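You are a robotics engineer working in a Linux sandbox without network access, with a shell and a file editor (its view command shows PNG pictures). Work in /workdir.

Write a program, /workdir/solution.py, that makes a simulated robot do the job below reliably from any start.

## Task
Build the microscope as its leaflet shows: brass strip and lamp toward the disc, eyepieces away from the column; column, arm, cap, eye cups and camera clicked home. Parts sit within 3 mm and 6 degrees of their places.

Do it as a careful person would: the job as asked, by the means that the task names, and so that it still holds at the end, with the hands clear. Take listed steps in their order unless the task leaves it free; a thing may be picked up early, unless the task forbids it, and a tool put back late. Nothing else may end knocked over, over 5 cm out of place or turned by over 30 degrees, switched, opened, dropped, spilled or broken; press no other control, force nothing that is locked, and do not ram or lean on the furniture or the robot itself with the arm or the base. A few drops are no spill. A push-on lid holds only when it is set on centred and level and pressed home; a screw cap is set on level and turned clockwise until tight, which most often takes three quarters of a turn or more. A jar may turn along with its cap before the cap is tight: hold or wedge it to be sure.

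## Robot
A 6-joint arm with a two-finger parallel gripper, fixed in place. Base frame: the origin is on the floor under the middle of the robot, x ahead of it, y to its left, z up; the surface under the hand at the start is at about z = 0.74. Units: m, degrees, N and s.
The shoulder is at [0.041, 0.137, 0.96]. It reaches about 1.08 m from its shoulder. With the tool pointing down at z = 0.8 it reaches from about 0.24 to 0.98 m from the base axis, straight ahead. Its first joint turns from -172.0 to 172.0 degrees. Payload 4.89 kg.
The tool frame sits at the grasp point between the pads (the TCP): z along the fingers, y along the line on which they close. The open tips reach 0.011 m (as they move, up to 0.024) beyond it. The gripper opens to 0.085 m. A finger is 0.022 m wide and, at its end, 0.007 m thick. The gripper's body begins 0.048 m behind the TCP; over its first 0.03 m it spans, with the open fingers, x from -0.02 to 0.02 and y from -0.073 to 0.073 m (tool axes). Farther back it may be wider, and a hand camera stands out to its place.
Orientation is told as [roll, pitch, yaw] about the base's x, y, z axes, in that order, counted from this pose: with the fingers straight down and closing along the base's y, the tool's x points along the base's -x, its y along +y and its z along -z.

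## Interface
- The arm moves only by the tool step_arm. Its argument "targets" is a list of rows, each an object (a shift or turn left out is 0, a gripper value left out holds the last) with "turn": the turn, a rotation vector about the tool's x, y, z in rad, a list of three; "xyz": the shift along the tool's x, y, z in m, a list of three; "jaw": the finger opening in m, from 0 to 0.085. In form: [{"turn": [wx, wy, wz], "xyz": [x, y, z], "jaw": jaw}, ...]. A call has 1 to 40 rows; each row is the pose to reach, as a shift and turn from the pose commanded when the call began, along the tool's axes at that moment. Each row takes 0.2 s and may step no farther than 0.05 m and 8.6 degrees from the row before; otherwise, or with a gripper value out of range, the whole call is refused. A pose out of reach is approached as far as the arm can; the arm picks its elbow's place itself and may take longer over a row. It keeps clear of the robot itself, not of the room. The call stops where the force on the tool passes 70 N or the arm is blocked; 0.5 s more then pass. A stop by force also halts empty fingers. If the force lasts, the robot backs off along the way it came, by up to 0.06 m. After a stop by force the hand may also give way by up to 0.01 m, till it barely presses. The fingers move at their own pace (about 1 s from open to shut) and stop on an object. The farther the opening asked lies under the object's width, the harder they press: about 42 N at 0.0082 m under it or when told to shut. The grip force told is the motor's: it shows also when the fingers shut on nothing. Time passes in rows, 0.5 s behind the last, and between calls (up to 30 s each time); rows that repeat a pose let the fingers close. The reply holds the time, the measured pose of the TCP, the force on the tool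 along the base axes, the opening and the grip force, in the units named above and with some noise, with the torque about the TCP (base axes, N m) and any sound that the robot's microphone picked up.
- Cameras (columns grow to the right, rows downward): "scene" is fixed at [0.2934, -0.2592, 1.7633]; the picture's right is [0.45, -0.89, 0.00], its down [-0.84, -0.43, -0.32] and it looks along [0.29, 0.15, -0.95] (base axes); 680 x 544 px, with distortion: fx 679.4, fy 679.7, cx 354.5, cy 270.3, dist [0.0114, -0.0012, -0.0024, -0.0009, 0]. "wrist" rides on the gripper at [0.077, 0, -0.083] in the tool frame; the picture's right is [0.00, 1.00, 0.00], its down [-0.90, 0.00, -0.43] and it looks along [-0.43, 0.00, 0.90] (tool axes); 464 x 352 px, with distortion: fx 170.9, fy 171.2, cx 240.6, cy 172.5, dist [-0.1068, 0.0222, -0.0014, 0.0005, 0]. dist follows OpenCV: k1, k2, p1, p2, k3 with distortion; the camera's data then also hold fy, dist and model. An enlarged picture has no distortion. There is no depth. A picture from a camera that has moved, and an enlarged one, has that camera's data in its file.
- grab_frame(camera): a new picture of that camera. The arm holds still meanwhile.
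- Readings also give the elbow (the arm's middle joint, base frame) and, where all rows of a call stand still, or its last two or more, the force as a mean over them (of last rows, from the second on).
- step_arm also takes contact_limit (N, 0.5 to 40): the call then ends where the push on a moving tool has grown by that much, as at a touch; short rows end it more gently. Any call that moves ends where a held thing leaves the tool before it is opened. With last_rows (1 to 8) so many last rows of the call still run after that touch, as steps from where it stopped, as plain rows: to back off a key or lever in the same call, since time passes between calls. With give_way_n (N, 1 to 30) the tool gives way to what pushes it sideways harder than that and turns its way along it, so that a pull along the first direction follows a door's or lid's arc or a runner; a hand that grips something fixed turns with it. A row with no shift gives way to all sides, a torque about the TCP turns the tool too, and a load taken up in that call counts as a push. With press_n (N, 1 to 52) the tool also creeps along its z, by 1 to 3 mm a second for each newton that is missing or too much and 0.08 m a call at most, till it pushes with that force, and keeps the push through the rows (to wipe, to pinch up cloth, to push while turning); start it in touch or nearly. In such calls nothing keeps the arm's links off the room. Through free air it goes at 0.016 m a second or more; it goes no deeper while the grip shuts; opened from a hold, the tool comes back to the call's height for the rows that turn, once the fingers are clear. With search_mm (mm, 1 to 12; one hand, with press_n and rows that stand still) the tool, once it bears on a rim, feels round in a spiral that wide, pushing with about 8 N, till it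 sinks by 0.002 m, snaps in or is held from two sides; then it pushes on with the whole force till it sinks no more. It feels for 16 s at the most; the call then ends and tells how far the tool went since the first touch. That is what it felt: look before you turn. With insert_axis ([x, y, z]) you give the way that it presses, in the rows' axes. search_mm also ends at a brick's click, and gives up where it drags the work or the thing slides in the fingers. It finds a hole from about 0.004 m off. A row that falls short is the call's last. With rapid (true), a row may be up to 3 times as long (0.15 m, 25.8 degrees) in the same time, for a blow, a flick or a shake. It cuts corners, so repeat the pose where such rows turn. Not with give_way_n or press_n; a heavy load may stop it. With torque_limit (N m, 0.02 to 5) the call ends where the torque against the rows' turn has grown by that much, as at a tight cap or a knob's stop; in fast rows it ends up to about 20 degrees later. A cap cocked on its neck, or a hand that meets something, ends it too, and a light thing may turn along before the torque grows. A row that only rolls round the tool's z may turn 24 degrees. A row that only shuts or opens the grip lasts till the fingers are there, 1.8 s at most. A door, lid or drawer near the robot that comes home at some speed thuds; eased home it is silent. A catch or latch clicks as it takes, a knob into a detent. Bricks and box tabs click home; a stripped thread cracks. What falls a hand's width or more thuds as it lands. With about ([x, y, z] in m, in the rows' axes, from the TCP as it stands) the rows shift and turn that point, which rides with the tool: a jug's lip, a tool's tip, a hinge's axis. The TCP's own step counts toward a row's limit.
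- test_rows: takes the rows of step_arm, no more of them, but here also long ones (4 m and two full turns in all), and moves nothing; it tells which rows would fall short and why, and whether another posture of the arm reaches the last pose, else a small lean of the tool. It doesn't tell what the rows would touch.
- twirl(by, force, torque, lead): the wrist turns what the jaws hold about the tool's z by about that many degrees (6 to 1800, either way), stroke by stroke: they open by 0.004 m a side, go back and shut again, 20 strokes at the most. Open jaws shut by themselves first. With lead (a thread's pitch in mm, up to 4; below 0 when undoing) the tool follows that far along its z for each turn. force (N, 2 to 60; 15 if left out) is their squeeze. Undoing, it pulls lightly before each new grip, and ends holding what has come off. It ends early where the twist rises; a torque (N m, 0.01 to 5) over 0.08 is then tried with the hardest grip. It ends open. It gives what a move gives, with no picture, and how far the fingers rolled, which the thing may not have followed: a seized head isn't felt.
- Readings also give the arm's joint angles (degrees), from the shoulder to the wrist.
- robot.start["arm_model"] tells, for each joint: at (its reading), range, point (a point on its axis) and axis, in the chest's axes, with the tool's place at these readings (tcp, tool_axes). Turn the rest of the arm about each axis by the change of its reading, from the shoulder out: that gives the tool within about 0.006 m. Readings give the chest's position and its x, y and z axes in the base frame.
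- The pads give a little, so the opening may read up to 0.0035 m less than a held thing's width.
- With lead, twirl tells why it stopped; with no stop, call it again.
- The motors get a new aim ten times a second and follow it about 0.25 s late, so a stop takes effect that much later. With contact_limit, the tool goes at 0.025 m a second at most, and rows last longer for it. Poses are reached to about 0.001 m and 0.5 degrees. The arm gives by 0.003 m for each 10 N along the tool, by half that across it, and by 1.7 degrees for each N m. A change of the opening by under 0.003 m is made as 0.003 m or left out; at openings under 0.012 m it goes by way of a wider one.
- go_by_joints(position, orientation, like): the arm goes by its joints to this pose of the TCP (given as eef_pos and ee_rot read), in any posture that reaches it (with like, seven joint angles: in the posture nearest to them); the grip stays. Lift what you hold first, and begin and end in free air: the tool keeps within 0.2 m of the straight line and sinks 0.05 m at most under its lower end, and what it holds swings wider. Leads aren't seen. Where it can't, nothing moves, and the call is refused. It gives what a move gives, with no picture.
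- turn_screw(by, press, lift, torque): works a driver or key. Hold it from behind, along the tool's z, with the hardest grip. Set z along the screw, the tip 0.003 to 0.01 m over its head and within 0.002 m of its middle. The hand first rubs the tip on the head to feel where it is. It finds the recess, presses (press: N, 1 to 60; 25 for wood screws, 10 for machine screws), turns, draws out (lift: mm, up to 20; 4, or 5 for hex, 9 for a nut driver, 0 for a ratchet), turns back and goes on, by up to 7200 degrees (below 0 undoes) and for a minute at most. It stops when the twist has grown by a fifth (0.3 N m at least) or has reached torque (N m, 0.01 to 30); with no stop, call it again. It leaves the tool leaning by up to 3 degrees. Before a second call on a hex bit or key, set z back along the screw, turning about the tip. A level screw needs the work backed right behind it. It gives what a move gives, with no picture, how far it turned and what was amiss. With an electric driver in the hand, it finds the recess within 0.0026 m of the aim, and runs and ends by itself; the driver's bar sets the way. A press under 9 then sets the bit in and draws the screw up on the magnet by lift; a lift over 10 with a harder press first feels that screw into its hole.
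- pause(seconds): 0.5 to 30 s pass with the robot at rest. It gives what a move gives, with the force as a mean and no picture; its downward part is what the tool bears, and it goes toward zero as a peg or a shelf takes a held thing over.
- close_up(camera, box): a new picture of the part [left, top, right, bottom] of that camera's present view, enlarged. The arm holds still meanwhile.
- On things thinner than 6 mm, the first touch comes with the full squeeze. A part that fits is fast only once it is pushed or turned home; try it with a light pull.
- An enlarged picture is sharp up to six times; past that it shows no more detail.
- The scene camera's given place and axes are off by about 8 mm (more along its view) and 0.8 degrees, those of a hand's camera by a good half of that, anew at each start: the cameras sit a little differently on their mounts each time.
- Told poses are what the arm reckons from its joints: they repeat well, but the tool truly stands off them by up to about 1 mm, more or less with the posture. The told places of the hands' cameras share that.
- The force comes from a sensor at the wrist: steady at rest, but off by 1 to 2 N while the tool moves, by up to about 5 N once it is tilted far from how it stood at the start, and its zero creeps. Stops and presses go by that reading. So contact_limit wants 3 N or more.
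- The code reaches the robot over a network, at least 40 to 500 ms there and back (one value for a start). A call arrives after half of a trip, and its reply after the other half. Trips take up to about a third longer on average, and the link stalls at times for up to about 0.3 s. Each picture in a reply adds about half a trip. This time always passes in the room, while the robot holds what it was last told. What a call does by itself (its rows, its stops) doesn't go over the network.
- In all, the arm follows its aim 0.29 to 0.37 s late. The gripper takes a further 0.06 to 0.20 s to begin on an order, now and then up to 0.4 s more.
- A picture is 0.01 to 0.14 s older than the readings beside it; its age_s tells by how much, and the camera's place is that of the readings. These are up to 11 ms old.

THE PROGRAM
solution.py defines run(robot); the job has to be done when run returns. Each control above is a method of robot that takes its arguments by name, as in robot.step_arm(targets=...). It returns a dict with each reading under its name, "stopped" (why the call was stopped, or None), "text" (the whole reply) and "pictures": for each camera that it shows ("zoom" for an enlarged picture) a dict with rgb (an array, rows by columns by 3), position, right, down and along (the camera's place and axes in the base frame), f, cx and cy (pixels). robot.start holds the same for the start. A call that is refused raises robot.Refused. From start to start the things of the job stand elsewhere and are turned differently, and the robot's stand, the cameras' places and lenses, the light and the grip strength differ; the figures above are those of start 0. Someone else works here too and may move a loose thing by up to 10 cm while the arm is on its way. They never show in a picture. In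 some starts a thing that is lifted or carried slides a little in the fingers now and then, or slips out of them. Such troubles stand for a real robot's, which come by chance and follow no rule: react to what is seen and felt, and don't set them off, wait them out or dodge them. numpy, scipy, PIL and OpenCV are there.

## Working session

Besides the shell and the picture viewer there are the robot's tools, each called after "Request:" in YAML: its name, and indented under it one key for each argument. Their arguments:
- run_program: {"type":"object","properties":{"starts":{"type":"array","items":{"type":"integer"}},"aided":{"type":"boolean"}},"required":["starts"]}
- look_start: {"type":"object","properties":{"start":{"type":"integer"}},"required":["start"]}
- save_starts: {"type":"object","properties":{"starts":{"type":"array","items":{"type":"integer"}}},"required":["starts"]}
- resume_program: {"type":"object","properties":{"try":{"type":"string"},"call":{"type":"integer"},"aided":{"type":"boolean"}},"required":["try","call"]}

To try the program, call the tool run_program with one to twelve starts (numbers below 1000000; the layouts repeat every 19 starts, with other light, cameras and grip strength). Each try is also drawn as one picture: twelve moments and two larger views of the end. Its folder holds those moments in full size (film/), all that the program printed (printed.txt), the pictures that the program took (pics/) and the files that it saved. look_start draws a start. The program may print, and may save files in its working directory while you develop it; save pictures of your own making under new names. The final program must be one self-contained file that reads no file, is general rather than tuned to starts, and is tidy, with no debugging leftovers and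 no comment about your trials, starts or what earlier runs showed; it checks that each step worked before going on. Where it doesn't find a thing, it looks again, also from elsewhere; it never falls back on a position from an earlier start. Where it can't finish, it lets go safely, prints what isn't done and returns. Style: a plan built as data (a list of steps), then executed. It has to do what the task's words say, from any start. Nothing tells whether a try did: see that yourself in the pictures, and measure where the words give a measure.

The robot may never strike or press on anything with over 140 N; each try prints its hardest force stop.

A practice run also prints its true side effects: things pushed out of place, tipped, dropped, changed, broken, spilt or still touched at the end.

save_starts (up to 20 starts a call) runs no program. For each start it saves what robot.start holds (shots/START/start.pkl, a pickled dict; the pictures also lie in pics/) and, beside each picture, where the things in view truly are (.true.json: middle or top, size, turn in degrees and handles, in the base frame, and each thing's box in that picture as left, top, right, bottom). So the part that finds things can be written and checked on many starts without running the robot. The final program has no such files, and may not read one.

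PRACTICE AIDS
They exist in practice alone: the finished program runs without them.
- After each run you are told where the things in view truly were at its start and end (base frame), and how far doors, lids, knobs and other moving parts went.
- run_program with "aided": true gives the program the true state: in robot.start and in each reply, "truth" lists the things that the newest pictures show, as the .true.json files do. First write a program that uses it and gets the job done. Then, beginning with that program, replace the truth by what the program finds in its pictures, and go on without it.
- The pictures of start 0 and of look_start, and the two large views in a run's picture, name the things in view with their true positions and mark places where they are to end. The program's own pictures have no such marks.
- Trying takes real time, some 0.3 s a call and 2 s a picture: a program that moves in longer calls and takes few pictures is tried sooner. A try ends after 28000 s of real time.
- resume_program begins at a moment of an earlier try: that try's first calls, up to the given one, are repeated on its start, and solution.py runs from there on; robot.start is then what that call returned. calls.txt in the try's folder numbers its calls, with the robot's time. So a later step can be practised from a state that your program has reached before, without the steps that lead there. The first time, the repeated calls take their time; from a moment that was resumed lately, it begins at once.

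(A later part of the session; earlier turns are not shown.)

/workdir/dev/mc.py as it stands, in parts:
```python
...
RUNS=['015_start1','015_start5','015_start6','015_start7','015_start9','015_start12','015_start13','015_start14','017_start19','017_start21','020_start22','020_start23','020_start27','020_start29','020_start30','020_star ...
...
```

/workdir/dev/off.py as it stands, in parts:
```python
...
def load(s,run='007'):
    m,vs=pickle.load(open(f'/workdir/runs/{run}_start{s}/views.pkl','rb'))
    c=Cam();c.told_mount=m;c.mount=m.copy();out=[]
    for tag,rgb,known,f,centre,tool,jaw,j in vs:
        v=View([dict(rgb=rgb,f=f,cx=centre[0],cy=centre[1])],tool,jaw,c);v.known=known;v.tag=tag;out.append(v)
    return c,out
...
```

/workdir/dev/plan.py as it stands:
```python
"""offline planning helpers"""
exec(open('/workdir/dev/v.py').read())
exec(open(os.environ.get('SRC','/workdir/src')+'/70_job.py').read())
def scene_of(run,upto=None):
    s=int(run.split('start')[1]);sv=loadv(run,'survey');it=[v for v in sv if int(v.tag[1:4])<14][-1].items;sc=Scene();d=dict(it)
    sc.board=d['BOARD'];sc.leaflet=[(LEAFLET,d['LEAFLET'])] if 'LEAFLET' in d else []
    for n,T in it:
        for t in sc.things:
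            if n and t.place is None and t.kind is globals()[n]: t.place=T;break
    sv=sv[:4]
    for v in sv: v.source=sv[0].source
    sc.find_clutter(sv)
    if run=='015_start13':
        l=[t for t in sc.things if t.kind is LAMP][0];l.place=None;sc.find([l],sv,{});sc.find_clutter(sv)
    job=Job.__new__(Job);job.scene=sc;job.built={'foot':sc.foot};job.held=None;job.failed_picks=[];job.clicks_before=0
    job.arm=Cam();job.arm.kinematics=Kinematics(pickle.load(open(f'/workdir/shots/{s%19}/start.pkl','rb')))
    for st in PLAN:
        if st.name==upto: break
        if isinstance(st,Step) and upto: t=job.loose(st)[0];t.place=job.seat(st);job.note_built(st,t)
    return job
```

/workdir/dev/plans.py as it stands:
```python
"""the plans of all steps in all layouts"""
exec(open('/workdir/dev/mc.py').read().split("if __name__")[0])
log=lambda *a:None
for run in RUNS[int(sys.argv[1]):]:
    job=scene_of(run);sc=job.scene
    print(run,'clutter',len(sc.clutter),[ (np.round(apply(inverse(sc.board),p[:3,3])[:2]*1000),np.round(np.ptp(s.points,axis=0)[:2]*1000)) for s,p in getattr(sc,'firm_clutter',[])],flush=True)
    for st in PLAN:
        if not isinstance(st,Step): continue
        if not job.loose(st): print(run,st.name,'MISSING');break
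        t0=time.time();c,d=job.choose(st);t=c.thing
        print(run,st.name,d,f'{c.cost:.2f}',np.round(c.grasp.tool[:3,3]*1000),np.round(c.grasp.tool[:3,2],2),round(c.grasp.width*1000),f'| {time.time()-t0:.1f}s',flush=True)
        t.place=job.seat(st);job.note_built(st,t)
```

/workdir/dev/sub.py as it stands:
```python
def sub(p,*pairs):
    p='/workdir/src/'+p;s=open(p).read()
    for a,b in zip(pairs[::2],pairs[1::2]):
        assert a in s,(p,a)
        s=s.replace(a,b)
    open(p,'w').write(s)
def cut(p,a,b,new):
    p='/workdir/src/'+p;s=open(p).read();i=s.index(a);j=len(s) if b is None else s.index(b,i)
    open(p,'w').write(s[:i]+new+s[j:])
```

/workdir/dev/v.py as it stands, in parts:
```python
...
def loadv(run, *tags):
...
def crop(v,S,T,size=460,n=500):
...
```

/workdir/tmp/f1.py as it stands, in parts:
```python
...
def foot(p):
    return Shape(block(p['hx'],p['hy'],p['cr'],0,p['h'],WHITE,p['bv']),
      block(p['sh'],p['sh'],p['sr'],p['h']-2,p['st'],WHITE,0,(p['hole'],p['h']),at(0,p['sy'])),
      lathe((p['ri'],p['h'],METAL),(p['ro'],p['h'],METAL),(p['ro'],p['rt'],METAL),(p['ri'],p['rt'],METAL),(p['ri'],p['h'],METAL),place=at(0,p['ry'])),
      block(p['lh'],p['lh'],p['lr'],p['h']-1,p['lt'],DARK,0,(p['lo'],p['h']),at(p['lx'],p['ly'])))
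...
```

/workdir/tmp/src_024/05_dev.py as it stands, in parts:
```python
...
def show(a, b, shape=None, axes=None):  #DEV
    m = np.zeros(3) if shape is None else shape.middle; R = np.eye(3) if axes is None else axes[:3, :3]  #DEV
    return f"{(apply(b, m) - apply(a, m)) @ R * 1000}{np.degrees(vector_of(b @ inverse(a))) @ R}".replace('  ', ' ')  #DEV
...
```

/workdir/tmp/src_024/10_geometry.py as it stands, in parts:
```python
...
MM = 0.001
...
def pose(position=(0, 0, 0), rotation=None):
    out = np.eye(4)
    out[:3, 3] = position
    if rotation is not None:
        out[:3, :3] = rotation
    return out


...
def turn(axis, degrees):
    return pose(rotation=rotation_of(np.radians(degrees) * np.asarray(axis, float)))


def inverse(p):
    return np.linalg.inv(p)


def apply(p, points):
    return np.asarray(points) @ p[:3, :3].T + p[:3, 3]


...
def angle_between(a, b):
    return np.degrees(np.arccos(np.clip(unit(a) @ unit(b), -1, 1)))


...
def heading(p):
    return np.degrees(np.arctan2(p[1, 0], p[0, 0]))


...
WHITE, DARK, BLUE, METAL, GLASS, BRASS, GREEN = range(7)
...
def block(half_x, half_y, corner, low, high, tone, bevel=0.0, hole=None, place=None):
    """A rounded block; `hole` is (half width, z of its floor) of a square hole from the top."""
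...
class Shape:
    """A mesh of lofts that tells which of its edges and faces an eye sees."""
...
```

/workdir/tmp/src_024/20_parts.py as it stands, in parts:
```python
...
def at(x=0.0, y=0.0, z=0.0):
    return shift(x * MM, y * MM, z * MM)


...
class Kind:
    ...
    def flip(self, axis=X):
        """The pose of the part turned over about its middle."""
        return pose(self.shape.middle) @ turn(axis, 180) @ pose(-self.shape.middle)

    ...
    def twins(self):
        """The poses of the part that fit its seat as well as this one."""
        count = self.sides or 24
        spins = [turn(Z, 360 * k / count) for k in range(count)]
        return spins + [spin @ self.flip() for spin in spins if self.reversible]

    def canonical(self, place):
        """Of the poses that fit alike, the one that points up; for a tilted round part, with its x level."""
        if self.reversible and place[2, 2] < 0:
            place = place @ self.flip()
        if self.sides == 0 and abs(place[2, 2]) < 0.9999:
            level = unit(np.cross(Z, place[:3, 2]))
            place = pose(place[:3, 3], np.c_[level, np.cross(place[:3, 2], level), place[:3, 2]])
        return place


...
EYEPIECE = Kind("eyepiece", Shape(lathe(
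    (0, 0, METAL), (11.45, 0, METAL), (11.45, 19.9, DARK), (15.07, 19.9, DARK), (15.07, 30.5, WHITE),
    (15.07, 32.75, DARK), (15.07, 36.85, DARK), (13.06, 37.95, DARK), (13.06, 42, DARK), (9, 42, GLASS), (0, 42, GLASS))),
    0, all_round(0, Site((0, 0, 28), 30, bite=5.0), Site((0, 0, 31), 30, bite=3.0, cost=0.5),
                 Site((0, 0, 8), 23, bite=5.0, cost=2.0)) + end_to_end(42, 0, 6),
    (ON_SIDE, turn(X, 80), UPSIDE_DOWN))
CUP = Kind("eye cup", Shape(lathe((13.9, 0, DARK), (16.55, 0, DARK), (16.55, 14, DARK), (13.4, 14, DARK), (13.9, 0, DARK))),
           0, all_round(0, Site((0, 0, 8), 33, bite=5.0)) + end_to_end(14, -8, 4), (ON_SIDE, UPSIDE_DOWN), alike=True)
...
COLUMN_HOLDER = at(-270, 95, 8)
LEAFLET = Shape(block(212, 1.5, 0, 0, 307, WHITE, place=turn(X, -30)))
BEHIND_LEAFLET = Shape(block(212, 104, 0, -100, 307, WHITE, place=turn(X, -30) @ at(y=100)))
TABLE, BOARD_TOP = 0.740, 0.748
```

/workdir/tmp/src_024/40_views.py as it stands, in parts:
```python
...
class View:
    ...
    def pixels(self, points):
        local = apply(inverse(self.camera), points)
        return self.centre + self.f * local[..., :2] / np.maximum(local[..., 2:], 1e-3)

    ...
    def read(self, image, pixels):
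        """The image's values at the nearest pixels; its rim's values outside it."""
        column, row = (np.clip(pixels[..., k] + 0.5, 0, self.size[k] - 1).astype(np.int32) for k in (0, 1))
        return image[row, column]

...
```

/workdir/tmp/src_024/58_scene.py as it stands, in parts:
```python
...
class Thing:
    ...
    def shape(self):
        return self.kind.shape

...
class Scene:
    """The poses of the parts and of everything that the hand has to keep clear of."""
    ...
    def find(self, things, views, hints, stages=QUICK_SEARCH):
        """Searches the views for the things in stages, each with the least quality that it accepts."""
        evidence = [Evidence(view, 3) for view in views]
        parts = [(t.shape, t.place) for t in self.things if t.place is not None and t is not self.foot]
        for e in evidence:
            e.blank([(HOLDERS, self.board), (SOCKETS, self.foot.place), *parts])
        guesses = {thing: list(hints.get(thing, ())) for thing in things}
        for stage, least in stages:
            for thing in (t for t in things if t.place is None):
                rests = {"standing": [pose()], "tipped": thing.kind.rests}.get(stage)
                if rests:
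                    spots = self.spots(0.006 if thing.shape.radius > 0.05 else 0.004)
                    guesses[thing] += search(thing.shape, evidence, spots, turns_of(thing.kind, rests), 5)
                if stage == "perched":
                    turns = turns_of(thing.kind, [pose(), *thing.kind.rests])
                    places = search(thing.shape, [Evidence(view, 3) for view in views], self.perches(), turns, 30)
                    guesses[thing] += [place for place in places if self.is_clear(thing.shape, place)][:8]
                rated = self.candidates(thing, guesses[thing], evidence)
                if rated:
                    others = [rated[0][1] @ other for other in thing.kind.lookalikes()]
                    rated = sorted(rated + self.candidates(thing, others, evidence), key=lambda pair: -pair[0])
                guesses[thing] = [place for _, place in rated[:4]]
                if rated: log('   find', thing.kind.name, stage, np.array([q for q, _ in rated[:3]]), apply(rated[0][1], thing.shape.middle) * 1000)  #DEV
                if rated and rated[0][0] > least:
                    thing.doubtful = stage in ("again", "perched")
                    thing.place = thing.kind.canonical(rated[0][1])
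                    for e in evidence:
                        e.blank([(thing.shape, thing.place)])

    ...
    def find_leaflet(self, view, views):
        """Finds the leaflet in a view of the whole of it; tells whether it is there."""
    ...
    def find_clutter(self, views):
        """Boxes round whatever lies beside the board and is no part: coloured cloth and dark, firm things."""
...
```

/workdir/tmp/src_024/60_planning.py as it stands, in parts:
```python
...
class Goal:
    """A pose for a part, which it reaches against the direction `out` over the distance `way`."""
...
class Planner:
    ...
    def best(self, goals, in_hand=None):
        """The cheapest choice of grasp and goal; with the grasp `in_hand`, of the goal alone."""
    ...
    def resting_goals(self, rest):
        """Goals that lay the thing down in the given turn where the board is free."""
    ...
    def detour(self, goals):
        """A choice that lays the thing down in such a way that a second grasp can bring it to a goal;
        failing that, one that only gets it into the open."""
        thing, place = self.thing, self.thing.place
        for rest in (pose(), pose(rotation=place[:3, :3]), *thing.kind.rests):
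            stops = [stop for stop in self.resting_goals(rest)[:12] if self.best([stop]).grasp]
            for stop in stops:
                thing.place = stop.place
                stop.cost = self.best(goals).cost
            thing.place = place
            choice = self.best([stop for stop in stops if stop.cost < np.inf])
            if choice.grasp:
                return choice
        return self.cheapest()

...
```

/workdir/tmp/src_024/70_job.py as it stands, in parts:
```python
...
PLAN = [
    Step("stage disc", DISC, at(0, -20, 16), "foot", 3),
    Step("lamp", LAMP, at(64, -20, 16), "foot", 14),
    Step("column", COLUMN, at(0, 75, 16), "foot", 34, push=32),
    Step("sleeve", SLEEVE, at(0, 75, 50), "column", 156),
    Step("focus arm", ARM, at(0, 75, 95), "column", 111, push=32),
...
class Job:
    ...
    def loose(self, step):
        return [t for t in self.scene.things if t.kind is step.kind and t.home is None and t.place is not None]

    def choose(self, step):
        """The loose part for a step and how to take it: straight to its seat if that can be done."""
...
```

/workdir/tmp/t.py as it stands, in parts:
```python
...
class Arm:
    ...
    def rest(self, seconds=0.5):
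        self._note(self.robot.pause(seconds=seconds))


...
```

View /workdir/tmp/a.png

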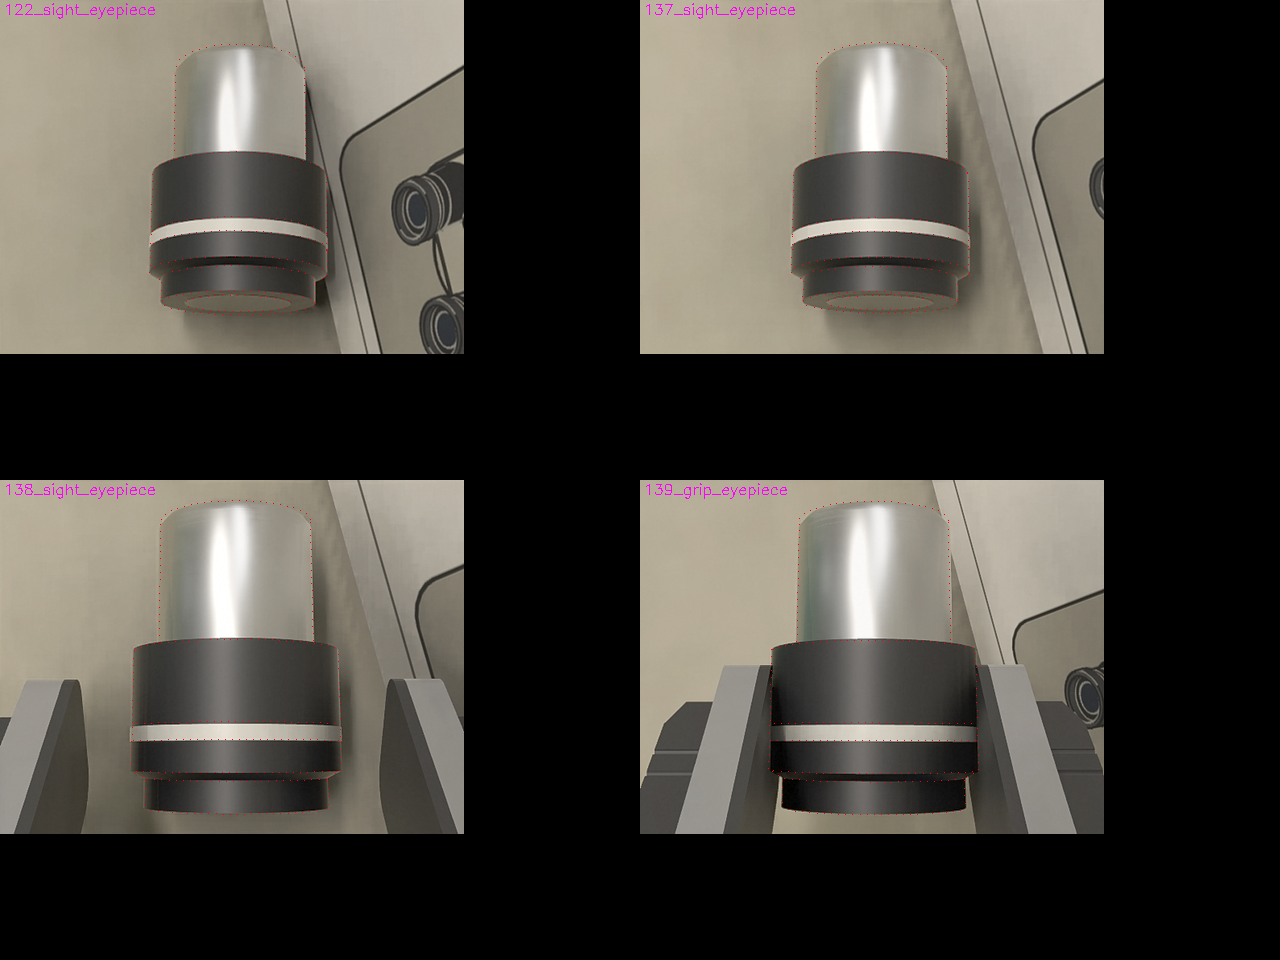

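```bash
cd /workdir && cat > tmp/g6.py <<'EOF'
exec(open('/workdir/dev/plan.py').read())
for run in ['024_start11','023_start52','023_start44','023_start48','023_start51','023_start47','024_start0','024_start2','024_start4','024_start16','024_start7']:
    v=loadv(run,'leaflet')[-1];T=v.items[0][1];s=int(run.split('start')[1])%19
    tr=[x for f in glob.glob(f'/workdir/shots/{s}/pics/*.true.json') for x in json.load(open(f))['things'] if 'leaflet' in x['name']]
    print(run,apply(T,LEAFLET.middle)*1000,round(heading(T),1),round(angle_between(T[:3,2],Z),1),T[2,3], tr and (tr[0]['centre'],tr[0]['yaw'],tr[0].get('size')))
v=loadv('024_start11','leaflet')[-1];T=v.items[0][1]
w=loadv('024_start11','v122')[0]
im=np.clip(w.rgb,0,255).astype(np.uint8).copy()
P=apply(T@turn(X,-30),np.c_[np.linspace(-.212,.212,2000),np.full(2000,-.0015),np.zeros(2000)])
for x,y in np.round(w.pixels(P)).astype(int):
    if 0<=x<im.shape[1] and 0<=y<im.shape[0]: im[y,x]=(255,0,0)
print(apply(inverse(T),apply(w.items[0][1],EYEPIECE.shape.middle))*1000)
a=cv2.imread('/workdir/runs/024_start11/v004_leaflet.png')
M=np.zeros((max(a.shape[0],im.shape[0]),a.shape[1]+im.shape[1],3),np.uint8);M[:a.shape[0],:a.shape[1]]=a;M[:im.shape[0],a.shape[1]:]=im[...,::-1]
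cv2.imwrite('/workdir/tmp/a.png',M)
EOF
python3 tmp/g6.py
```

```text
024_start11 [ 936.43 -116.38  868.38] -80.1 0.7 0.7345616685849975 []
023_start52 [ 823.48 -121.77  871.63] -88.7 1.4 0.7370182321868521 []
023_start44 [ 830.14 -213.46  872.09] -89.7 1.4 0.739292627580083 []
023_start48 [ 917.75 -145.63  870.36] -88.8 1.3 0.7357021301961305 []
023_start51 [ 880.8  -199.33  872.08] -82.2 1.2 0.7384736747510356 []
023_start47 [ 816.12 -207.82  873.98] -86.2 0.5 0.7410586371584167 []
024_start0 [ 827.96 -215.61  873.64] -99.4 0.2 0.740971419203868 []
024_start2 [825.4  -48.29 870.27] -91.3 1.3 0.7356331844568642 []
024_start4 [ 884.26 -100.44  872.8 ] -99.5 0.8 0.7392516732727711 []
024_start16 [885.37 -78.86 873.43] -103.5 0.2 0.7403996051714038 []
024_start7 [ 768.64 -121.39  868.88] -88.3 0.9 0.7348992594786156 []
[106.87 -24.56  21.14]
```

View /workdir/tmp/a.png

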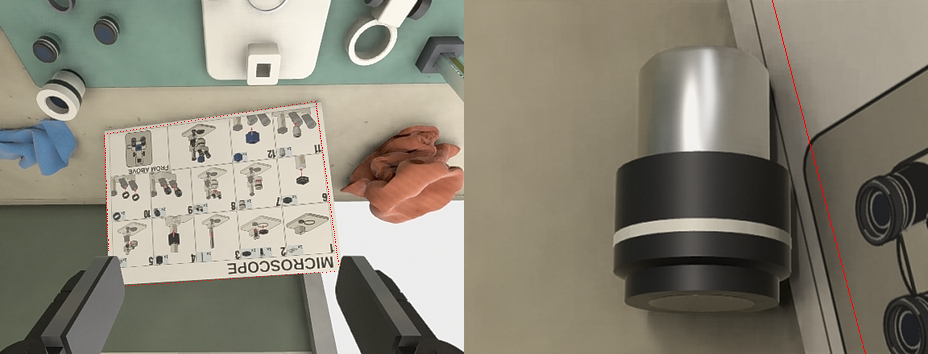

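```bash
cd /workdir && cat > tmp/g6.py <<'EOF'
exec(open('/workdir/dev/plan.py').read())
ims=[]
for run in ['024_start11','023_start48','024_start0','024_start2']:
    v=loadv(run,'leaflet')[-1];T=v.items[0][1]
    ims.append(crop(v,LEAFLET,T,640,700))
M=np.zeros((1100,1290,3),np.uint8)
for k,im in enumerate(ims):
    im=im[:550];M[550*(k//2):550*(k//2)+im.shape[0],645*(k%2):645*(k%2)+im.shape[1]]=im
cv2.imwrite('/workdir/tmp/a.png',M[...,::-1])
EOF
python3 tmp/g6.py; grep -l leaflet shots/*/pics/*.true.json | head -3; python3 - <<'EOF'
import json,glob
for f in sorted(glob.glob('/workdir/shots/*/pics/*.true.json')):
    for x in json.load(open(f))['things']:
        if 'leaflet' in x['name']: print(f,x)
EOF
```

```text
(no output)
```

View /workdir/tmp/a.png

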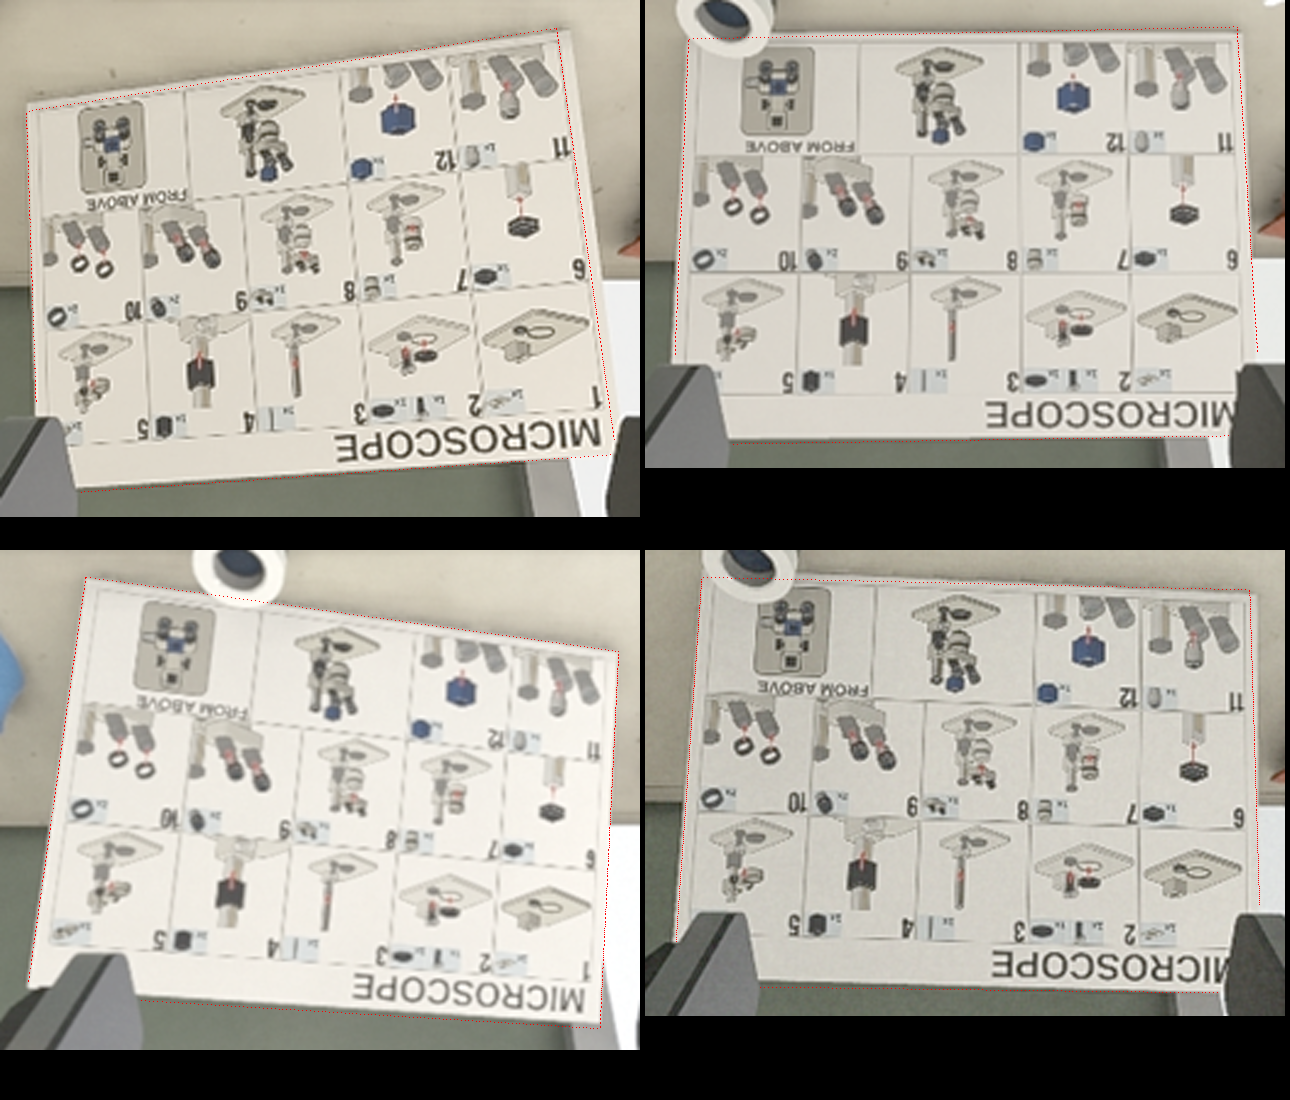

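```bash
cd /workdir && cat > tmp/g6.py <<'EOF'
exec(open('/workdir/dev/plan.py').read())
ims=[]
for run in ['024_start0','024_start16']:
    v=loadv(run,'leaflet')[-1];T=v.items[0][1]@turn(X,-30)
    xs,zs=np.arange(-230,230,.5),np.arange(325,-20,-.5)
    P=np.stack([*np.meshgrid(xs,zs)],-1);P=np.dstack([P[...,0],np.full(P.shape[:2],-1.5),P[...,1]])*MM
    im=cv2.remap(v.rgb,v.pixels(apply(T,P)).astype(np.float32),None,cv2.INTER_CUBIC);g=im.mean(2)
    col=np.median(g[(zs>15)&(zs<260)],0);row=np.median(g[:,abs(xs)<200],1)
    from scipy.signal import find_peaks
    print('x',xs[find_peaks(-col,prominence=4)[0]]);print('z',zs[find_peaks(-row,prominence=3)[0]])
    print('edges x',xs[find_peaks(abs(np.gradient(col)),height=1.5)[0]]);print('edges z',zs[find_peaks(abs(np.gradient(row)),height=1)[0]])
    ims.append(np.clip(im,0,255).astype(np.uint8))
cv2.imwrite('/workdir/tmp/a.png',ims[0][...,::-1])
EOF
python3 tmp/g6.py
```

```text
x [-202.  -163.  -121.5  -82.5  -74.   -68.   -40.5    9.5   40.5   74.    81.   115.5  121.5  158.   168.   176.   202.   214.5]
z [305.5 293.  271.  264.5 260.5 204.  183.5 117.  109.  104.5  95.5  87.   79.5  23.    8.5  -2. ]
edges x [-211.  -203.5 -200.  -169.  -165.5 -161.  -159.  -157.  -123.5 -120.   -91.   -89.5  -83.   -75.   -73.   -71.   -69.   -67.5  -64.5  -63.   -42.5  -39.     2.5    6.
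   10.5   12.    16.    20.5   22.    23.5   38.5   42.    73.    79.5   83.    85.    86.    88.   114.   118.   120.   123.   147.   150.5  152.   157.5  159.5  161.
  163.   165.5  167.5  169.   174.5  177.   200.5  203.5  212.   215.5]
edges z [306.5 303.  299.5 297.5 294.  292.5 276.  272.5 270.  267.5 263.5 261.  257.5 255.5 253.5 218.5 213.5 211.5 205.5 200.5 188.5 185.5 181.5 164.5 120.5 118.  113.5 109.5
 108.  107.  105.  103.5 100.   97.   93.5  84.   82.   33.   31.5  30.   27.5  22.   18.   14.5  13.    9.5   7.    0.5  -4.   -6.   -8.  -12.5]
x [-215.  -201.  -162.5 -120.5  -80.5  -73.5  -39.5   10.    41.5   82.   116.5  122.   158.5  169.   177.5  202.5]
z [308.  293.5 281.5 271.  258.5 209.  184.  172.  140.5 109.   95.5  79.5  42.   22.5   9.   -3. ]
edges x [-212.  -210.5 -203.  -199.  -168.5 -165.  -161.5 -158.5 -157.  -154.5 -123.  -118.5  -90.5  -82.5  -79.   -74.   -72.5  -66.5  -62.   -41.   -38.    -1.     1.5    3.5
    7.     9.5   11.5   13.5   15.5   17.    25.    40.    43.5   73.5   80.    83.    86.5   89.   115.   118.   119.   124.5  146.   148.   149.5  152.5  160.   161.5
  163.5  168.   170.   200.5  204.   212.5]
edges z [303.5 298.5 294.5 292.  282.  281.  276.  272.5 270.5 269.  263.  256.  253.  219.5 218.  200.5 196.5 186.  181.  166.5 165.5 164.  119.5 117.5 110.  108.  107.  104.5
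 101.5  97.   94.   78.   76.5  63.5  35.   34.   32.   27.5  23.   21.   19.5  15.5  13.5  10.    6.5   0.5  -5.5  -7.  -10. ]
```

View /workdir/tmp/a.png

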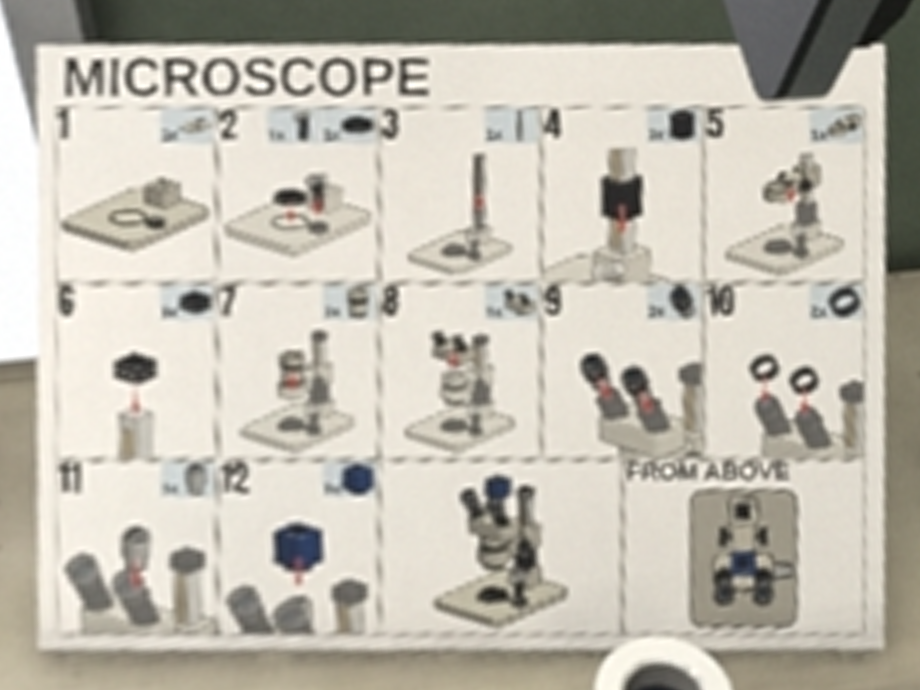

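```bash
cd /workdir && cat > tmp/e1.py <<'EOF'
exec(open('/workdir/dev/sub.py').read())
sub('20_parts.py',
'''LEAFLET = Shape(block(212, 1.5, 0, 0, 307, WHITE, place=turn(X, -30)))
''','''LEAFLET_FRAMES = ((202, 8.7, 271), (202, 95.7, 183.7), (121.2, 95.7, 271), (40.4, 95.7, 271))
LEAFLET = Shape(block(211.5, 1.5, 0, 0, 304, WHITE, place=turn(X, -30)),
                *(block(half, 0.1, 0, low, high, WHITE, place=turn(X, -30) @ at(y=-1.5)) for half, low, high in LEAFLET_FRAMES))
''')
EOF
python3 tmp/e1.py; cat > tmp/g6.py <<'EOF'
exec(open('/workdir/dev/mc.py').read().split("if __name__")[0])
runs=(RUNS+['024_start11','023_start52','023_start44','023_start48','023_start51','023_start47','024_start0','024_start2','024_start4','024_start16','024_start7'])[int(sys.argv[1])::2]
for run in runs:
    vs=loadv(run,'v004','v005','v006','v007','v008');v=vs[0];sv=vs[1:];old=v.items[0][1]
    for w in vs: w.source=v.source
    sc=Scene();d=dict(sv[0].items);sc.board=d['BOARD'];sc.foot.place=d['FOOT'];L=[];log=lambda *a:L.append(a);t0=time.time()
    sc.find_leaflet(v,sv);T=sc.leaflet[0][1] if sc.leaflet else pose()
    print(run,L[0][1],T[:3,3]*1000,round(heading(T),1),'tilt',round(angle_between(T[:3,2],Z),1),'old',show(old,T,axes=T),f'{time.time()-t0:.0f}s',flush=True)
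EOF
python3 tmp/g6.py 0 > tmp/d1.txt & python3 tmp/g6.py 1; wait; cat tmp/d1.txt
```

```text
015_start5 [0.71 0.42 0.47 0.4  0.37] [844.13 -55.19 739.78] -95.3 tilt 1.6 old [-0.72 0.27 -0.89][ 1.72 -0.36 -0.13] 1s
015_start7 [0.76 0.42 0.5  0.44 0.35] [ 690.65 -120.19  740.14] -88.3 tilt 1.5 old [-2.34 -3.12 5.09][ 0.63 -0.16 -0.04] 1s
015_start12 [0.66 0.34 0.42 0.4  0.28] [838.98   6.11 739.62] -97.4 tilt 1.5 old [-0.85 0.19 -0.78][ 1.69 -0.47 -0.14] 1s
015_start14 [0.71 0.44 0.44 0.38 0.28] [ 743.55 -121.06  739.76] -89.6 tilt 1.2 old [-3.31 -3.4  3.44][ 0.28 0.24 -1.08] 1s
017_start21 [0.71 0.44 0.45 0.42 0.31] [746.13 -42.18 739.85] -92.4 tilt 1.3 old [-4.03 -6.05 3.81][ 0.05 0.25 -1.29] 1s
020_start23 [0.71 0.43 0.41 0.44 0.34] [808.63 -89.7  739.67] -98.9 tilt 1.5 old [-0.08 0.22 -1.06][1.51 0.23 0.17] 1s
020_start29 [0.74 0.45 0.49 0.39 0.34] [ 838.43 -143.06  741.2 ] -89.9 tilt 0.5 old [-4.41 -7.14 4.6 ][-0.85 0.47 -1.21] 1s
020_start34 [0.75 0.52 0.46 0.43 0.35] [ 842.49 -115.05  739.89] -87.1 tilt 1.2 old [-2.15 -1.56 2.14][0.8 0.3 0.31] 2s
020_start36 [0.73 0.48 0.39 0.41 0.37] [752.71 -82.84 741.15] -93.1 tilt 0.6 old [-2.73 -1.99 2.38][ 0.44 -0.66 -1.85] 2s
024_start11 [0.74 0.34 0.41 0.5  0.31] [ 853.33 -121.42  740.28] -81.5 tilt 1.2 old [-8.82 -7.64 5.88][ 0.54 -0.16 -1.4 ] 2s
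023_start44 [0.68 0.41 0.41 0.4  0.31] [ 751.57 -209.97  741.77] -90.3 tilt 0.2 old [-0.75 -1.64 2.47][ 0.06 -1.19 -0.59] 2s
023_start51 [0.65 0.39 0.41 0.29 0.24] [ 804.59 -206.79  739.77] -82.6 tilt 1.3 old [-0.5 -0.95 1.31][ 0.79 -0.81 -0.34] 2s
024_start0 [0.68 0.39 0.39 0.46 0.33] [ 752.08 -203.17  739.99] -99.2 tilt 1.4 old [ 0.06 0.3 -0.99][1.56 0.16 0.13] 2s
024_start4 [0.66 0.41 0.43 0.43 0.33] [808.77 -90.3  739.63] -98.9 tilt 1.6 old [ 0.95 -0.46 0.39][1.14 0.81 0.6 ] 2s
024_start7 [0.71 0.41 0.46 0.47 0.34] [ 690.43 -120.37  739.97] -88.4 tilt 1.4 old [-2.33 -3.13 5.14][ 0.63 -0.27 -0.07] 2s
015_start1 [0.63 0.33 0.28 0.28 0.38] [ 846.74 -204.37  740.63] -86.1 tilt 1.0 old [-0.94 0.21 -0.7 ][ 1.06 -0.41 -0.04] 2s
015_start6 [0.76 0.45 0.45 0.47 0.34] [ 752.84 -210.31  740.67] -90.3 tilt 1.3 old [-4.21 -6.74 3.77][-0.01 0.43 -1.21] 1s
015_start9 [0.66 0.44 0.35 0.37 0.3 ] [ 738.54 -211.27  739.1 ] -86.1 tilt 1.4 old [-0.18 0.63 -2.04][ 1.53 -0.11 0.14] 2s
015_start13 [0.73 0.42 0.46 0.4  0.33] [ 804.15 -206.5   742.98] -82.6 tilt 0.7 old [-0.62 -2.69 4.27][-1.08 -0.82 -0.45] 1s
017_start19 [0.63 0.4  0.39 0.42 0.24] [ 752.53 -203.35  739.93] -99.2 tilt 1.4 old [ 0.04 0.35 -0.98][1.56 0.09 0.12] 2s
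020_start22 [0.74 0.46 0.45 0.47 0.35] [ 729.13 -217.77  739.93] -90.4 tilt 1.5 old [-1.51 -0.18 2.1 ][ 0.99 -0.72 -0.93] 1s
020_start27 [0.76 0.4  0.55 0.35 0.37] [ 855.57 -145.99  741.03] -96.3 tilt 0.5 old [-2.38 -3.1  3.41][-0.29 0.42 -0.45] 1s
020_start30 [0.69 0.32 0.43 0.44 0.3 ] [ 853.11 -120.7   740.37] -81.4 tilt 1.0 old [-3.77 -3.14 5.11][ 1.4 -0.47 -0.08] 1s
020_start35 [0.78 0.45 0.45 0.59 0.29] [810.97 -62.34 740.19] -103.3 tilt 1.1 old [ 0.21 -4.1  1.59][0.08 0.89 0.61] 2s
020_start37 [0.73 0.36 0.46 0.43 0.32] [ 800.24 -127.14  740.18] -89.8 tilt 1.5 old [-1.97 -2.37 3.6 ][ 0.69 -0.39 -0.15] 2s
023_start52 [0.75 0.44 0.45 0.47 0.32] [ 742.95 -120.55  742.22] -89.7 tilt 0.4 old [-4.13 -6.82 5.15][-1.52 0.77 -1.04] 2s
023_start48 [0.71 0.38 0.42 0.42 0.26] [ 839.57 -144.17  740.02] -89.9 tilt 1.5 old [-3.62 -4.4  4.42][ 0.21 0.38 -1.13] 2s
023_start47 [0.64 0.46 0.39 0.3  0.26] [ 740.22 -211.46  739.18] -86.0 tilt 1.6 old [-0.19 0.74 -1.9 ][ 1.49 -0.  0.19] 1s
024_start2 [0.72 0.38 0.45 0.41 0.34] [745.6  -43.01 739.96] -92.5 tilt 1.3 old [-3.96 -6.17 4.47][ 0.01 0.22 -1.21] 2s
024_start16 [0.61 0.36 0.36 0.28 0.44] [810.47 -62.3  740.36] -103.2 tilt 1.1 old [ 0.97 -0.12 -0.04][0.98 0.18 0.24] 1s
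```

```bash
cd /workdir && cat > tmp/e1.py <<'EOF'
exec(open('/workdir/dev/sub.py').read())
cut('20_parts.py','LEAFLET_FRAMES =','TABLE, BOARD_TOP','''LEANING = turn(X, -28)
PRINTED_FRAMES = ((202, 8.7, 271), (202, 95.7, 183.7), (121.2, 95.7, 271), (40.4, 95.7, 271))
LEAFLET = Shape(block(211.5, 1.5, 0, 0, 304, WHITE, place=LEANING),
                *(block(half, 0.1, 0, low, high, WHITE, place=LEANING @ at(y=-1.5)) for half, low, high in PRINTED_FRAMES))
BEHIND_LEAFLET = Shape(block(212, 103, 0, -100, 304, WHITE, place=LEANING @ at(y=100)))
''')
EOF
python3 tmp/e1.py; sed -i "s/round(angle_between(T\[:3,2\],Z),1)/np.degrees(vector_of(turn(Z,-heading(T))@T))/" tmp/g6.py; python3 tmp/g6.py 0 > tmp/d1.txt & python3 tmp/g6.py 1 | cut -c1-110; wait; cat tmp/d1.txt | cut -c1-110
```

```text
015_start5 [0.7  0.45 0.37 0.43 0.37] [844.1  -55.13 740.18] -95.3 tilt [-0.07  0.05  0.  ] old [-0.77 0.26 -0
015_start7 [0.74 0.46 0.49 0.37 0.29] [ 690.67 -120.11  740.53] -88.3 tilt [-0.1   0.27  0.  ] old [-2.42 -3.2
015_start12 [0.65 0.36 0.36 0.3  0.4 ] [838.96   6.12 740.04] -97.4 tilt [-0.11 -0.07 -0.  ] old [-0.85 0.19 -
015_start14 [0.7  0.46 0.43 0.3  0.32] [ 743.68 -120.85  740.08] -89.6 tilt [-0.24  0.1   0.  ] old [-3.52 -3.
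017_start21 [0.69 0.35 0.43 0.42 0.29] [746.26 -42.14 740.11] -92.4 tilt [-0.18  0.09  0.  ] old [-4.08 -6.02 
020_start23 [0.7  0.41 0.44 0.4  0.29] [808.67 -89.65 739.99] -98.9 tilt [-0.09  0.05  0.  ] old [-0.13 0.28 -
020_start29 [0.74 0.42 0.47 0.42 0.32] [ 839.2  -142.99  740.19] -89.9 tilt [-0.15  0.23  0.  ] old [-4.47 -6.
020_start34 [0.74 0.44 0.51 0.45 0.34] [ 842.59 -114.86  740.19] -87.1 tilt [-0.33  0.22  0.  ] old [-2.32 -1.
020_start36 [0.7  0.44 0.37 0.45 0.34] [753.3  -82.87 740.38] -93.1 tilt [-0.09  0.13  0.  ] old [-2.73 -1.42 
024_start11 [0.71 0.41 0.49 0.33 0.31] [ 853.38 -121.28  740.55] -81.5 tilt [-0.21  0.04  0.  ] old [-8.96 -7.
023_start44 [0.65 0.39 0.33 0.4  0.26] [ 752.23 -209.88  740.82] -90.2 tilt [-0.58  0.23  0.  ] old [-0.84 -0.
023_start51 [0.63 0.29 0.38 0.37 0.32] [ 804.65 -206.73  739.96] -82.6 tilt [-0.1   0.13  0.  ] old [-0.55 -0.
024_start0 [0.66 0.4  0.39 0.43 0.32] [ 752.15 -203.08  740.23] -99.2 tilt [-0.03  0.1   0.  ] old [-0.04 0.38
024_start4 [0.64 0.42 0.36 0.41 0.28] [808.76 -89.99 739.99] -98.9 tilt [ 0.03  0.08 -0.  ] old [ 0.65 -0.53 0
024_start7 [0.71 0.42 0.45 0.35 0.34] [ 690.44 -120.25  740.37] -88.4 tilt [-0.09  0.22  0.  ] old [-2.46 -3.2
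015_start1 [0.62 0.39 0.31 0.37 0.22] [ 847.03 -204.21  740.33] -86.1 tilt [-0.06  0.06  0.  ] old [-1.07 0.53
015_start6 [0.74 0.43 0.45 0.34 0.36] [ 753.12 -210.26  740.71] -90.3 tilt [-0.07  0.17  0.  ] old [-4.26 -6.5
015_start9 [0.64 0.38 0.44 0.35 0.29] [ 738.56 -211.21  739.47] -86.1 tilt [-0.24  0.35  0.  ] old [-0.25 0.72
015_start13 [0.71 0.33 0.45 0.47 0.33] [ 805.76 -206.42  740.22] -82.7 tilt [-0.05  0.11  0.  ] old [-0.47 -1.
017_start19 [0.61 0.4  0.41 0.41 0.26] [ 752.53 -203.24  740.27] -99.3 tilt [-0.01  0.03  0.  ] old [-0.07 0.3
020_start22 [0.71 0.46 0.46 0.34 0.28] [ 729.2  -217.65  740.26] -90.4 tilt [-0.14  0.23  0.  ] old [-1.63 -0.
020_start27 [0.72 0.42 0.42 0.52 0.38] [ 856.07 -145.89  740.49] -96.3 tilt [-0.29  0.23  0.  ] old [-2.53 -2.
020_start30 [0.67 0.41 0.34 0.44 0.29] [ 853.32 -120.55  740.3 ] -81.5 tilt [-0.15  0.08  0.  ] old [-3.89 -3.
020_start35 [0.76 0.45 0.47 0.56 0.39] [811.05 -62.26 740.38] -103.3 tilt [-0.26  0.09  0.  ] old [ 0.12 -4.08
020_start37 [0.7  0.41 0.31 0.44 0.33] [ 800.3  -127.09  740.5 ] -89.8 tilt [-0.02  0.17  0.  ] old [-2.02 -2.
023_start52 [0.75 0.46 0.45 0.48 0.32] [ 744.15 -120.56  740.33] -89.7 tilt [-0.04  0.2   0.  ] old [-4.1 -5.6
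023_start48 [0.69 0.33 0.41 0.4  0.27] [ 839.66 -144.08  740.25] -89.9 tilt [ 0.01  0.18 -0.  ] old [-3.71 -4.
023_start47 [0.62 0.44 0.29 0.33 0.28] [ 740.07 -211.44  739.79] -86.2 tilt [-0.12  0.31  0.  ] old [-0.23 0.6
024_start2 [0.7  0.37 0.41 0.44 0.33] [745.84 -42.84 739.94] -92.5 tilt [-0.11  0.06  0.  ] old [-4.16 -6.04 4
024_start16 [0.58 0.38 0.38 0.42 0.29] [810.63 -62.19 740.41] -103.2 tilt [ 0.04 -0.04  0.  ] old [0.82 0.01 0
```

```bash
cd /workdir && cat > tmp/e1.py <<'EOF'
exec(open('/workdir/dev/sub.py').read())
sub('60_planning.py',
'''            stops = [stop for stop in self.resting_goals(rest)[:12] if self.best([stop]).grasp]
            for stop in stops:
                thing.place = stop.place
                stop.cost = self.best(goals).cost
            thing.place = place
            choice = self.best([stop for stop in stops if stop.cost < np.inf])
''','''            stops, spins = [], [pose()] if rest[2, 2] > 0.99 else thing.kind.twins()
            for stop in self.resting_goals(rest)[:12]:
                way_there = self.best([Goal(stop.place @ spin, Z, 0.0) for spin in spins])
                if way_there.grasp:
                    thing.place = stop.place
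                    stops.append(Goal(way_there.goal.place, Z, 0.0, self.best(goals).cost))
                    thing.place = place
            choice = self.best([stop for stop in stops if stop.cost < np.inf])
''')
sub('20_parts.py',
'''    def canonical(self, place):
        """Of the poses that fit alike, the one that points up; for a tilted round part, with its x level."""
        if self.reversible and place[2, 2] < 0:
            place = place @ self.flip()
''','''    def canonical(self, place, up=Z):
        """Of the poses that look alike, the one that points up; for a tilted round part, with its x level."""
        if self.alike and place[:3, 2] @ (Z if self.reversible else up) < 0:
            place = place @ self.flip()
''')
sub('58_scene.py',
'''thing.place = thing.kind.canonical(rated[0][1])''','''thing.place = thing.kind.canonical(rated[0][1], *(hint[:3, 2] for hint in hints.get(thing, ())[:1]))''')
EOF
python3 tmp/e1.py; grep -n "canonical" src/*.py; python3 - <<'EOF'
p='/workdir/dev/plan.py';s=open(p).read()
s=s.replace("    sc.find_clutter(sv)\n","""    lv=loadv(run,'v004')[0];lv.source=sv[0].source;keep=[(t,t.place) for t in sc.things[1:]];sc.leaflet=[]
    for t,_ in keep: t.place=None
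    sc.find_leaflet(lv,sv)
    for t,p in keep: t.place=p
    sc.find_clutter(sv)
""",1)
open(p,'w').write(s)
EOF
cat > tmp/g5.py <<'EOF'
exec(open('/workdir/dev/mc.py').read().split("if __name__")[0])
log=lambda *a:None
job=scene_of('024_start0','right eye cup');sc=job.scene;st=[s for s in PLAN if s.name=='right eye cup'][0];t=job.loose(st)[0]
for xy in ((0.424,0.062),(0.505,0.072),(.6,-.35)):
    t.place=pose((*xy,0.748))@CUP.flip()
    for k in range(3):
        t0=time.time();c,d=job.choose(st);print(d,round(c.cost,2),c.goal and c.goal.place[:3,2],(t.place@c.grasp.tool)[:3,2],f'{time.time()-t0:.0f}s')
        if d or not c.goal: break
        t.place=CUP.canonical(c.goal.place,c.goal.place[:3,2])
EOF
python3 tmp/g5.py
```

```text
src/20_parts.py:57:    def canonical(self, place, up=Z):
src/58_scene.py:156:        doubts = (0.1 * ramp(abs(self.gap_under(shape, place)), 1.5 * MM, 8 * MM), 0.05 * (thing.kind.canonical(place)[2, 2] < 0.9999),
src/58_scene.py:199:                    thing.place = thing.kind.canonical(rated[0][1], *(hint[:3, 2] for hint in hints.get(thing, ())[:1]))
False 10.21 [-0.5  -0.87  0.  ] [ 0.13 -0.48 -0.87] 9s
True 4.06 [-0.5  -0.    0.87] [ 0.43  0.75 -0.5 ] 2s
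False 10.12 [-0.5  -0.87  0.  ] [ 0.35 -0.35 -0.87] 7s
True 4.06 [-0.5  -0.    0.87] [ 0.43  0.75 -0.5 ] 1s
False 10.1 [-0.5  -0.87  0.  ] [ 0.48 -0.13 -0.87] 8s
True 4.06 [-0.5  -0.    0.87] [ 0.43  0.75 -0.5 ] 1s
```

```bash
cd /workdir && cat > tmp/e1.py <<'EOF'
exec(open('/workdir/dev/sub.py').read())
sub('58_scene.py',
'''                    thing.place = thing.kind.canonical(rated[0][1], *(hint[:3, 2] for hint in hints.get(thing, ())[:1]))
''','''                    thing.place = thing.kind.canonical(rated[0][1], hints[thing][0][:3, 2] if hints.get(thing) else Z)
''')
EOF
python3 tmp/e1.py; sed -i 's/for run in RUNS\[int(sys.argv\[1\]):\]:/for run in RUNS[int(sys.argv[1])::2]:/' dev/plans.py; python3 dev/plans.py 0 > tmp/p0.txt 2>&1 & python3 dev/plans.py 1 > tmp/p1.txt 2>&1; wait; cat tmp/p0.txt tmp/p1.txt | grep -v -E "clutter|find|leaflet" | awk '{for(i=1;i<=NF;i++) if ($i=="True"||$i=="False") {if ($i=="False" || $(i+1)>1.6) print; break}} /Error|MISSING/' 
```

```text
015_start1 lamp True 4.43 [17.  0. 40.] [-0.87  0.   -0.5 ] 14 | 0.8s
015_start1 sleeve True 2.59 [-9.  0. 44.] [ 0.62 -0.   -0.79] 34 | 2.4s
015_start6 sleeve True 2.88 [ 0. -9. 44.] [-0.    0.62 -0.79] 34 | 1.5s
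015_start6 zoom body True 2.06 [-0. 10. 72.] [-0.   -0.71 -0.71] 55 | 0.9s
015_start9 lamp False 9.59 [-2. 19. 55.] [ 0. -1. -0.] 32 | 7.1s
015_start9 sleeve True 2.89 [-9. -0. 44.] [ 0.62 -0.   -0.79] 34 | 2.7s
015_start13 lamp True 3.97 [21.  0. 66.] [-0.87  0.   -0.5 ] 18 | 0.5s
015_start13 sleeve True 2.74 [ 0.  9. 44.] [-0.   -0.62 -0.79] 34 | 4.4s
017_start19 sleeve True 2.81 [-9.  0. 44.] [ 0.62 -0.   -0.79] 34 | 2.7s
020_start22 sleeve True 3.91 [ 0. -9. 44.] [ 0.    0.62 -0.79] 34 | 2.4s
020_start27 sleeve True 2.56 [-9.  0. 44.] [ 0.62  0.   -0.79] 34 | 1.8s
020_start30 sleeve True 2.67 [-9.  0. 44.] [ 0.62 -0.   -0.79] 34 | 1.4s
020_start30 focus arm True 2.30 [-0. 14. 41.] [ 0.   -0.5  -0.87] 44 | 0.9s
020_start35 stage disc MISSING
020_start37 sleeve True 2.56 [-9.  0. 44.] [ 0.62  0.   -0.79] 34 | 1.4s
015_start5 sleeve True 2.91 [-0.  9. 44.] [-0.   -0.62 -0.79] 34 | 4.7s
015_start5 focus arm True 2.05 [ 0. 14. 41.] [ 0.   -0.5  -0.87] 44 | 0.6s
015_start7 sleeve True 3.24 [ 0.  9. 44.] [-0.   -0.62 -0.79] 34 | 2.8s
015_start7 focus arm True 1.99 [  0. -14.  41.] [-0.    0.5  -0.87] 44 | 0.5s
015_start12 sleeve True 2.77 [ 0. -9. 44.] [ 0.    0.62 -0.79] 34 | 2.4s
015_start14 lamp False 2.82 [ -2. -19.  55.] [-0.  1. -0.] 32 | 7.4s
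015_start14 sleeve True 2.89 [ 0. -9. 44.] [-0.    0.62 -0.79] 34 | 1.1s
015_start14 zoom body True 2.05 [-0. 10. 72.] [-0.   -0.71 -0.71] 55 | 0.9s
015_start14 head True 1.68 [ 3.  0. 49.] [-0.26  0.   -0.97] 56 | 0.2s
017_start21 sleeve True 2.80 [-0. -9. 44.] [-0.    0.62 -0.79] 34 | 1.8s
017_start21 focus arm True 2.42 [  0. -14.  41.] [-0.    0.5  -0.87] 44 | 0.7s
020_start23 sleeve True 2.64 [-9. -0. 44.] [ 0.62 -0.   -0.79] 34 | 2.1s
020_start29 sleeve True 2.64 [-9.  0. 44.] [ 0.62 -0.   -0.79] 34 | 2.7s
020_start29 focus arm True 2.07 [-0. 14. 41.] [-0.   -0.5  -0.87] 44 | 1.3s
020_start34 sleeve True 2.38 [ 0. -9. 44.] [-0.    0.62 -0.79] 34 | 3.0s
020_start36 sleeve True 4.00 [11. -0. 42.] [-0.79  0.   -0.62] 34 | 2.0s
```

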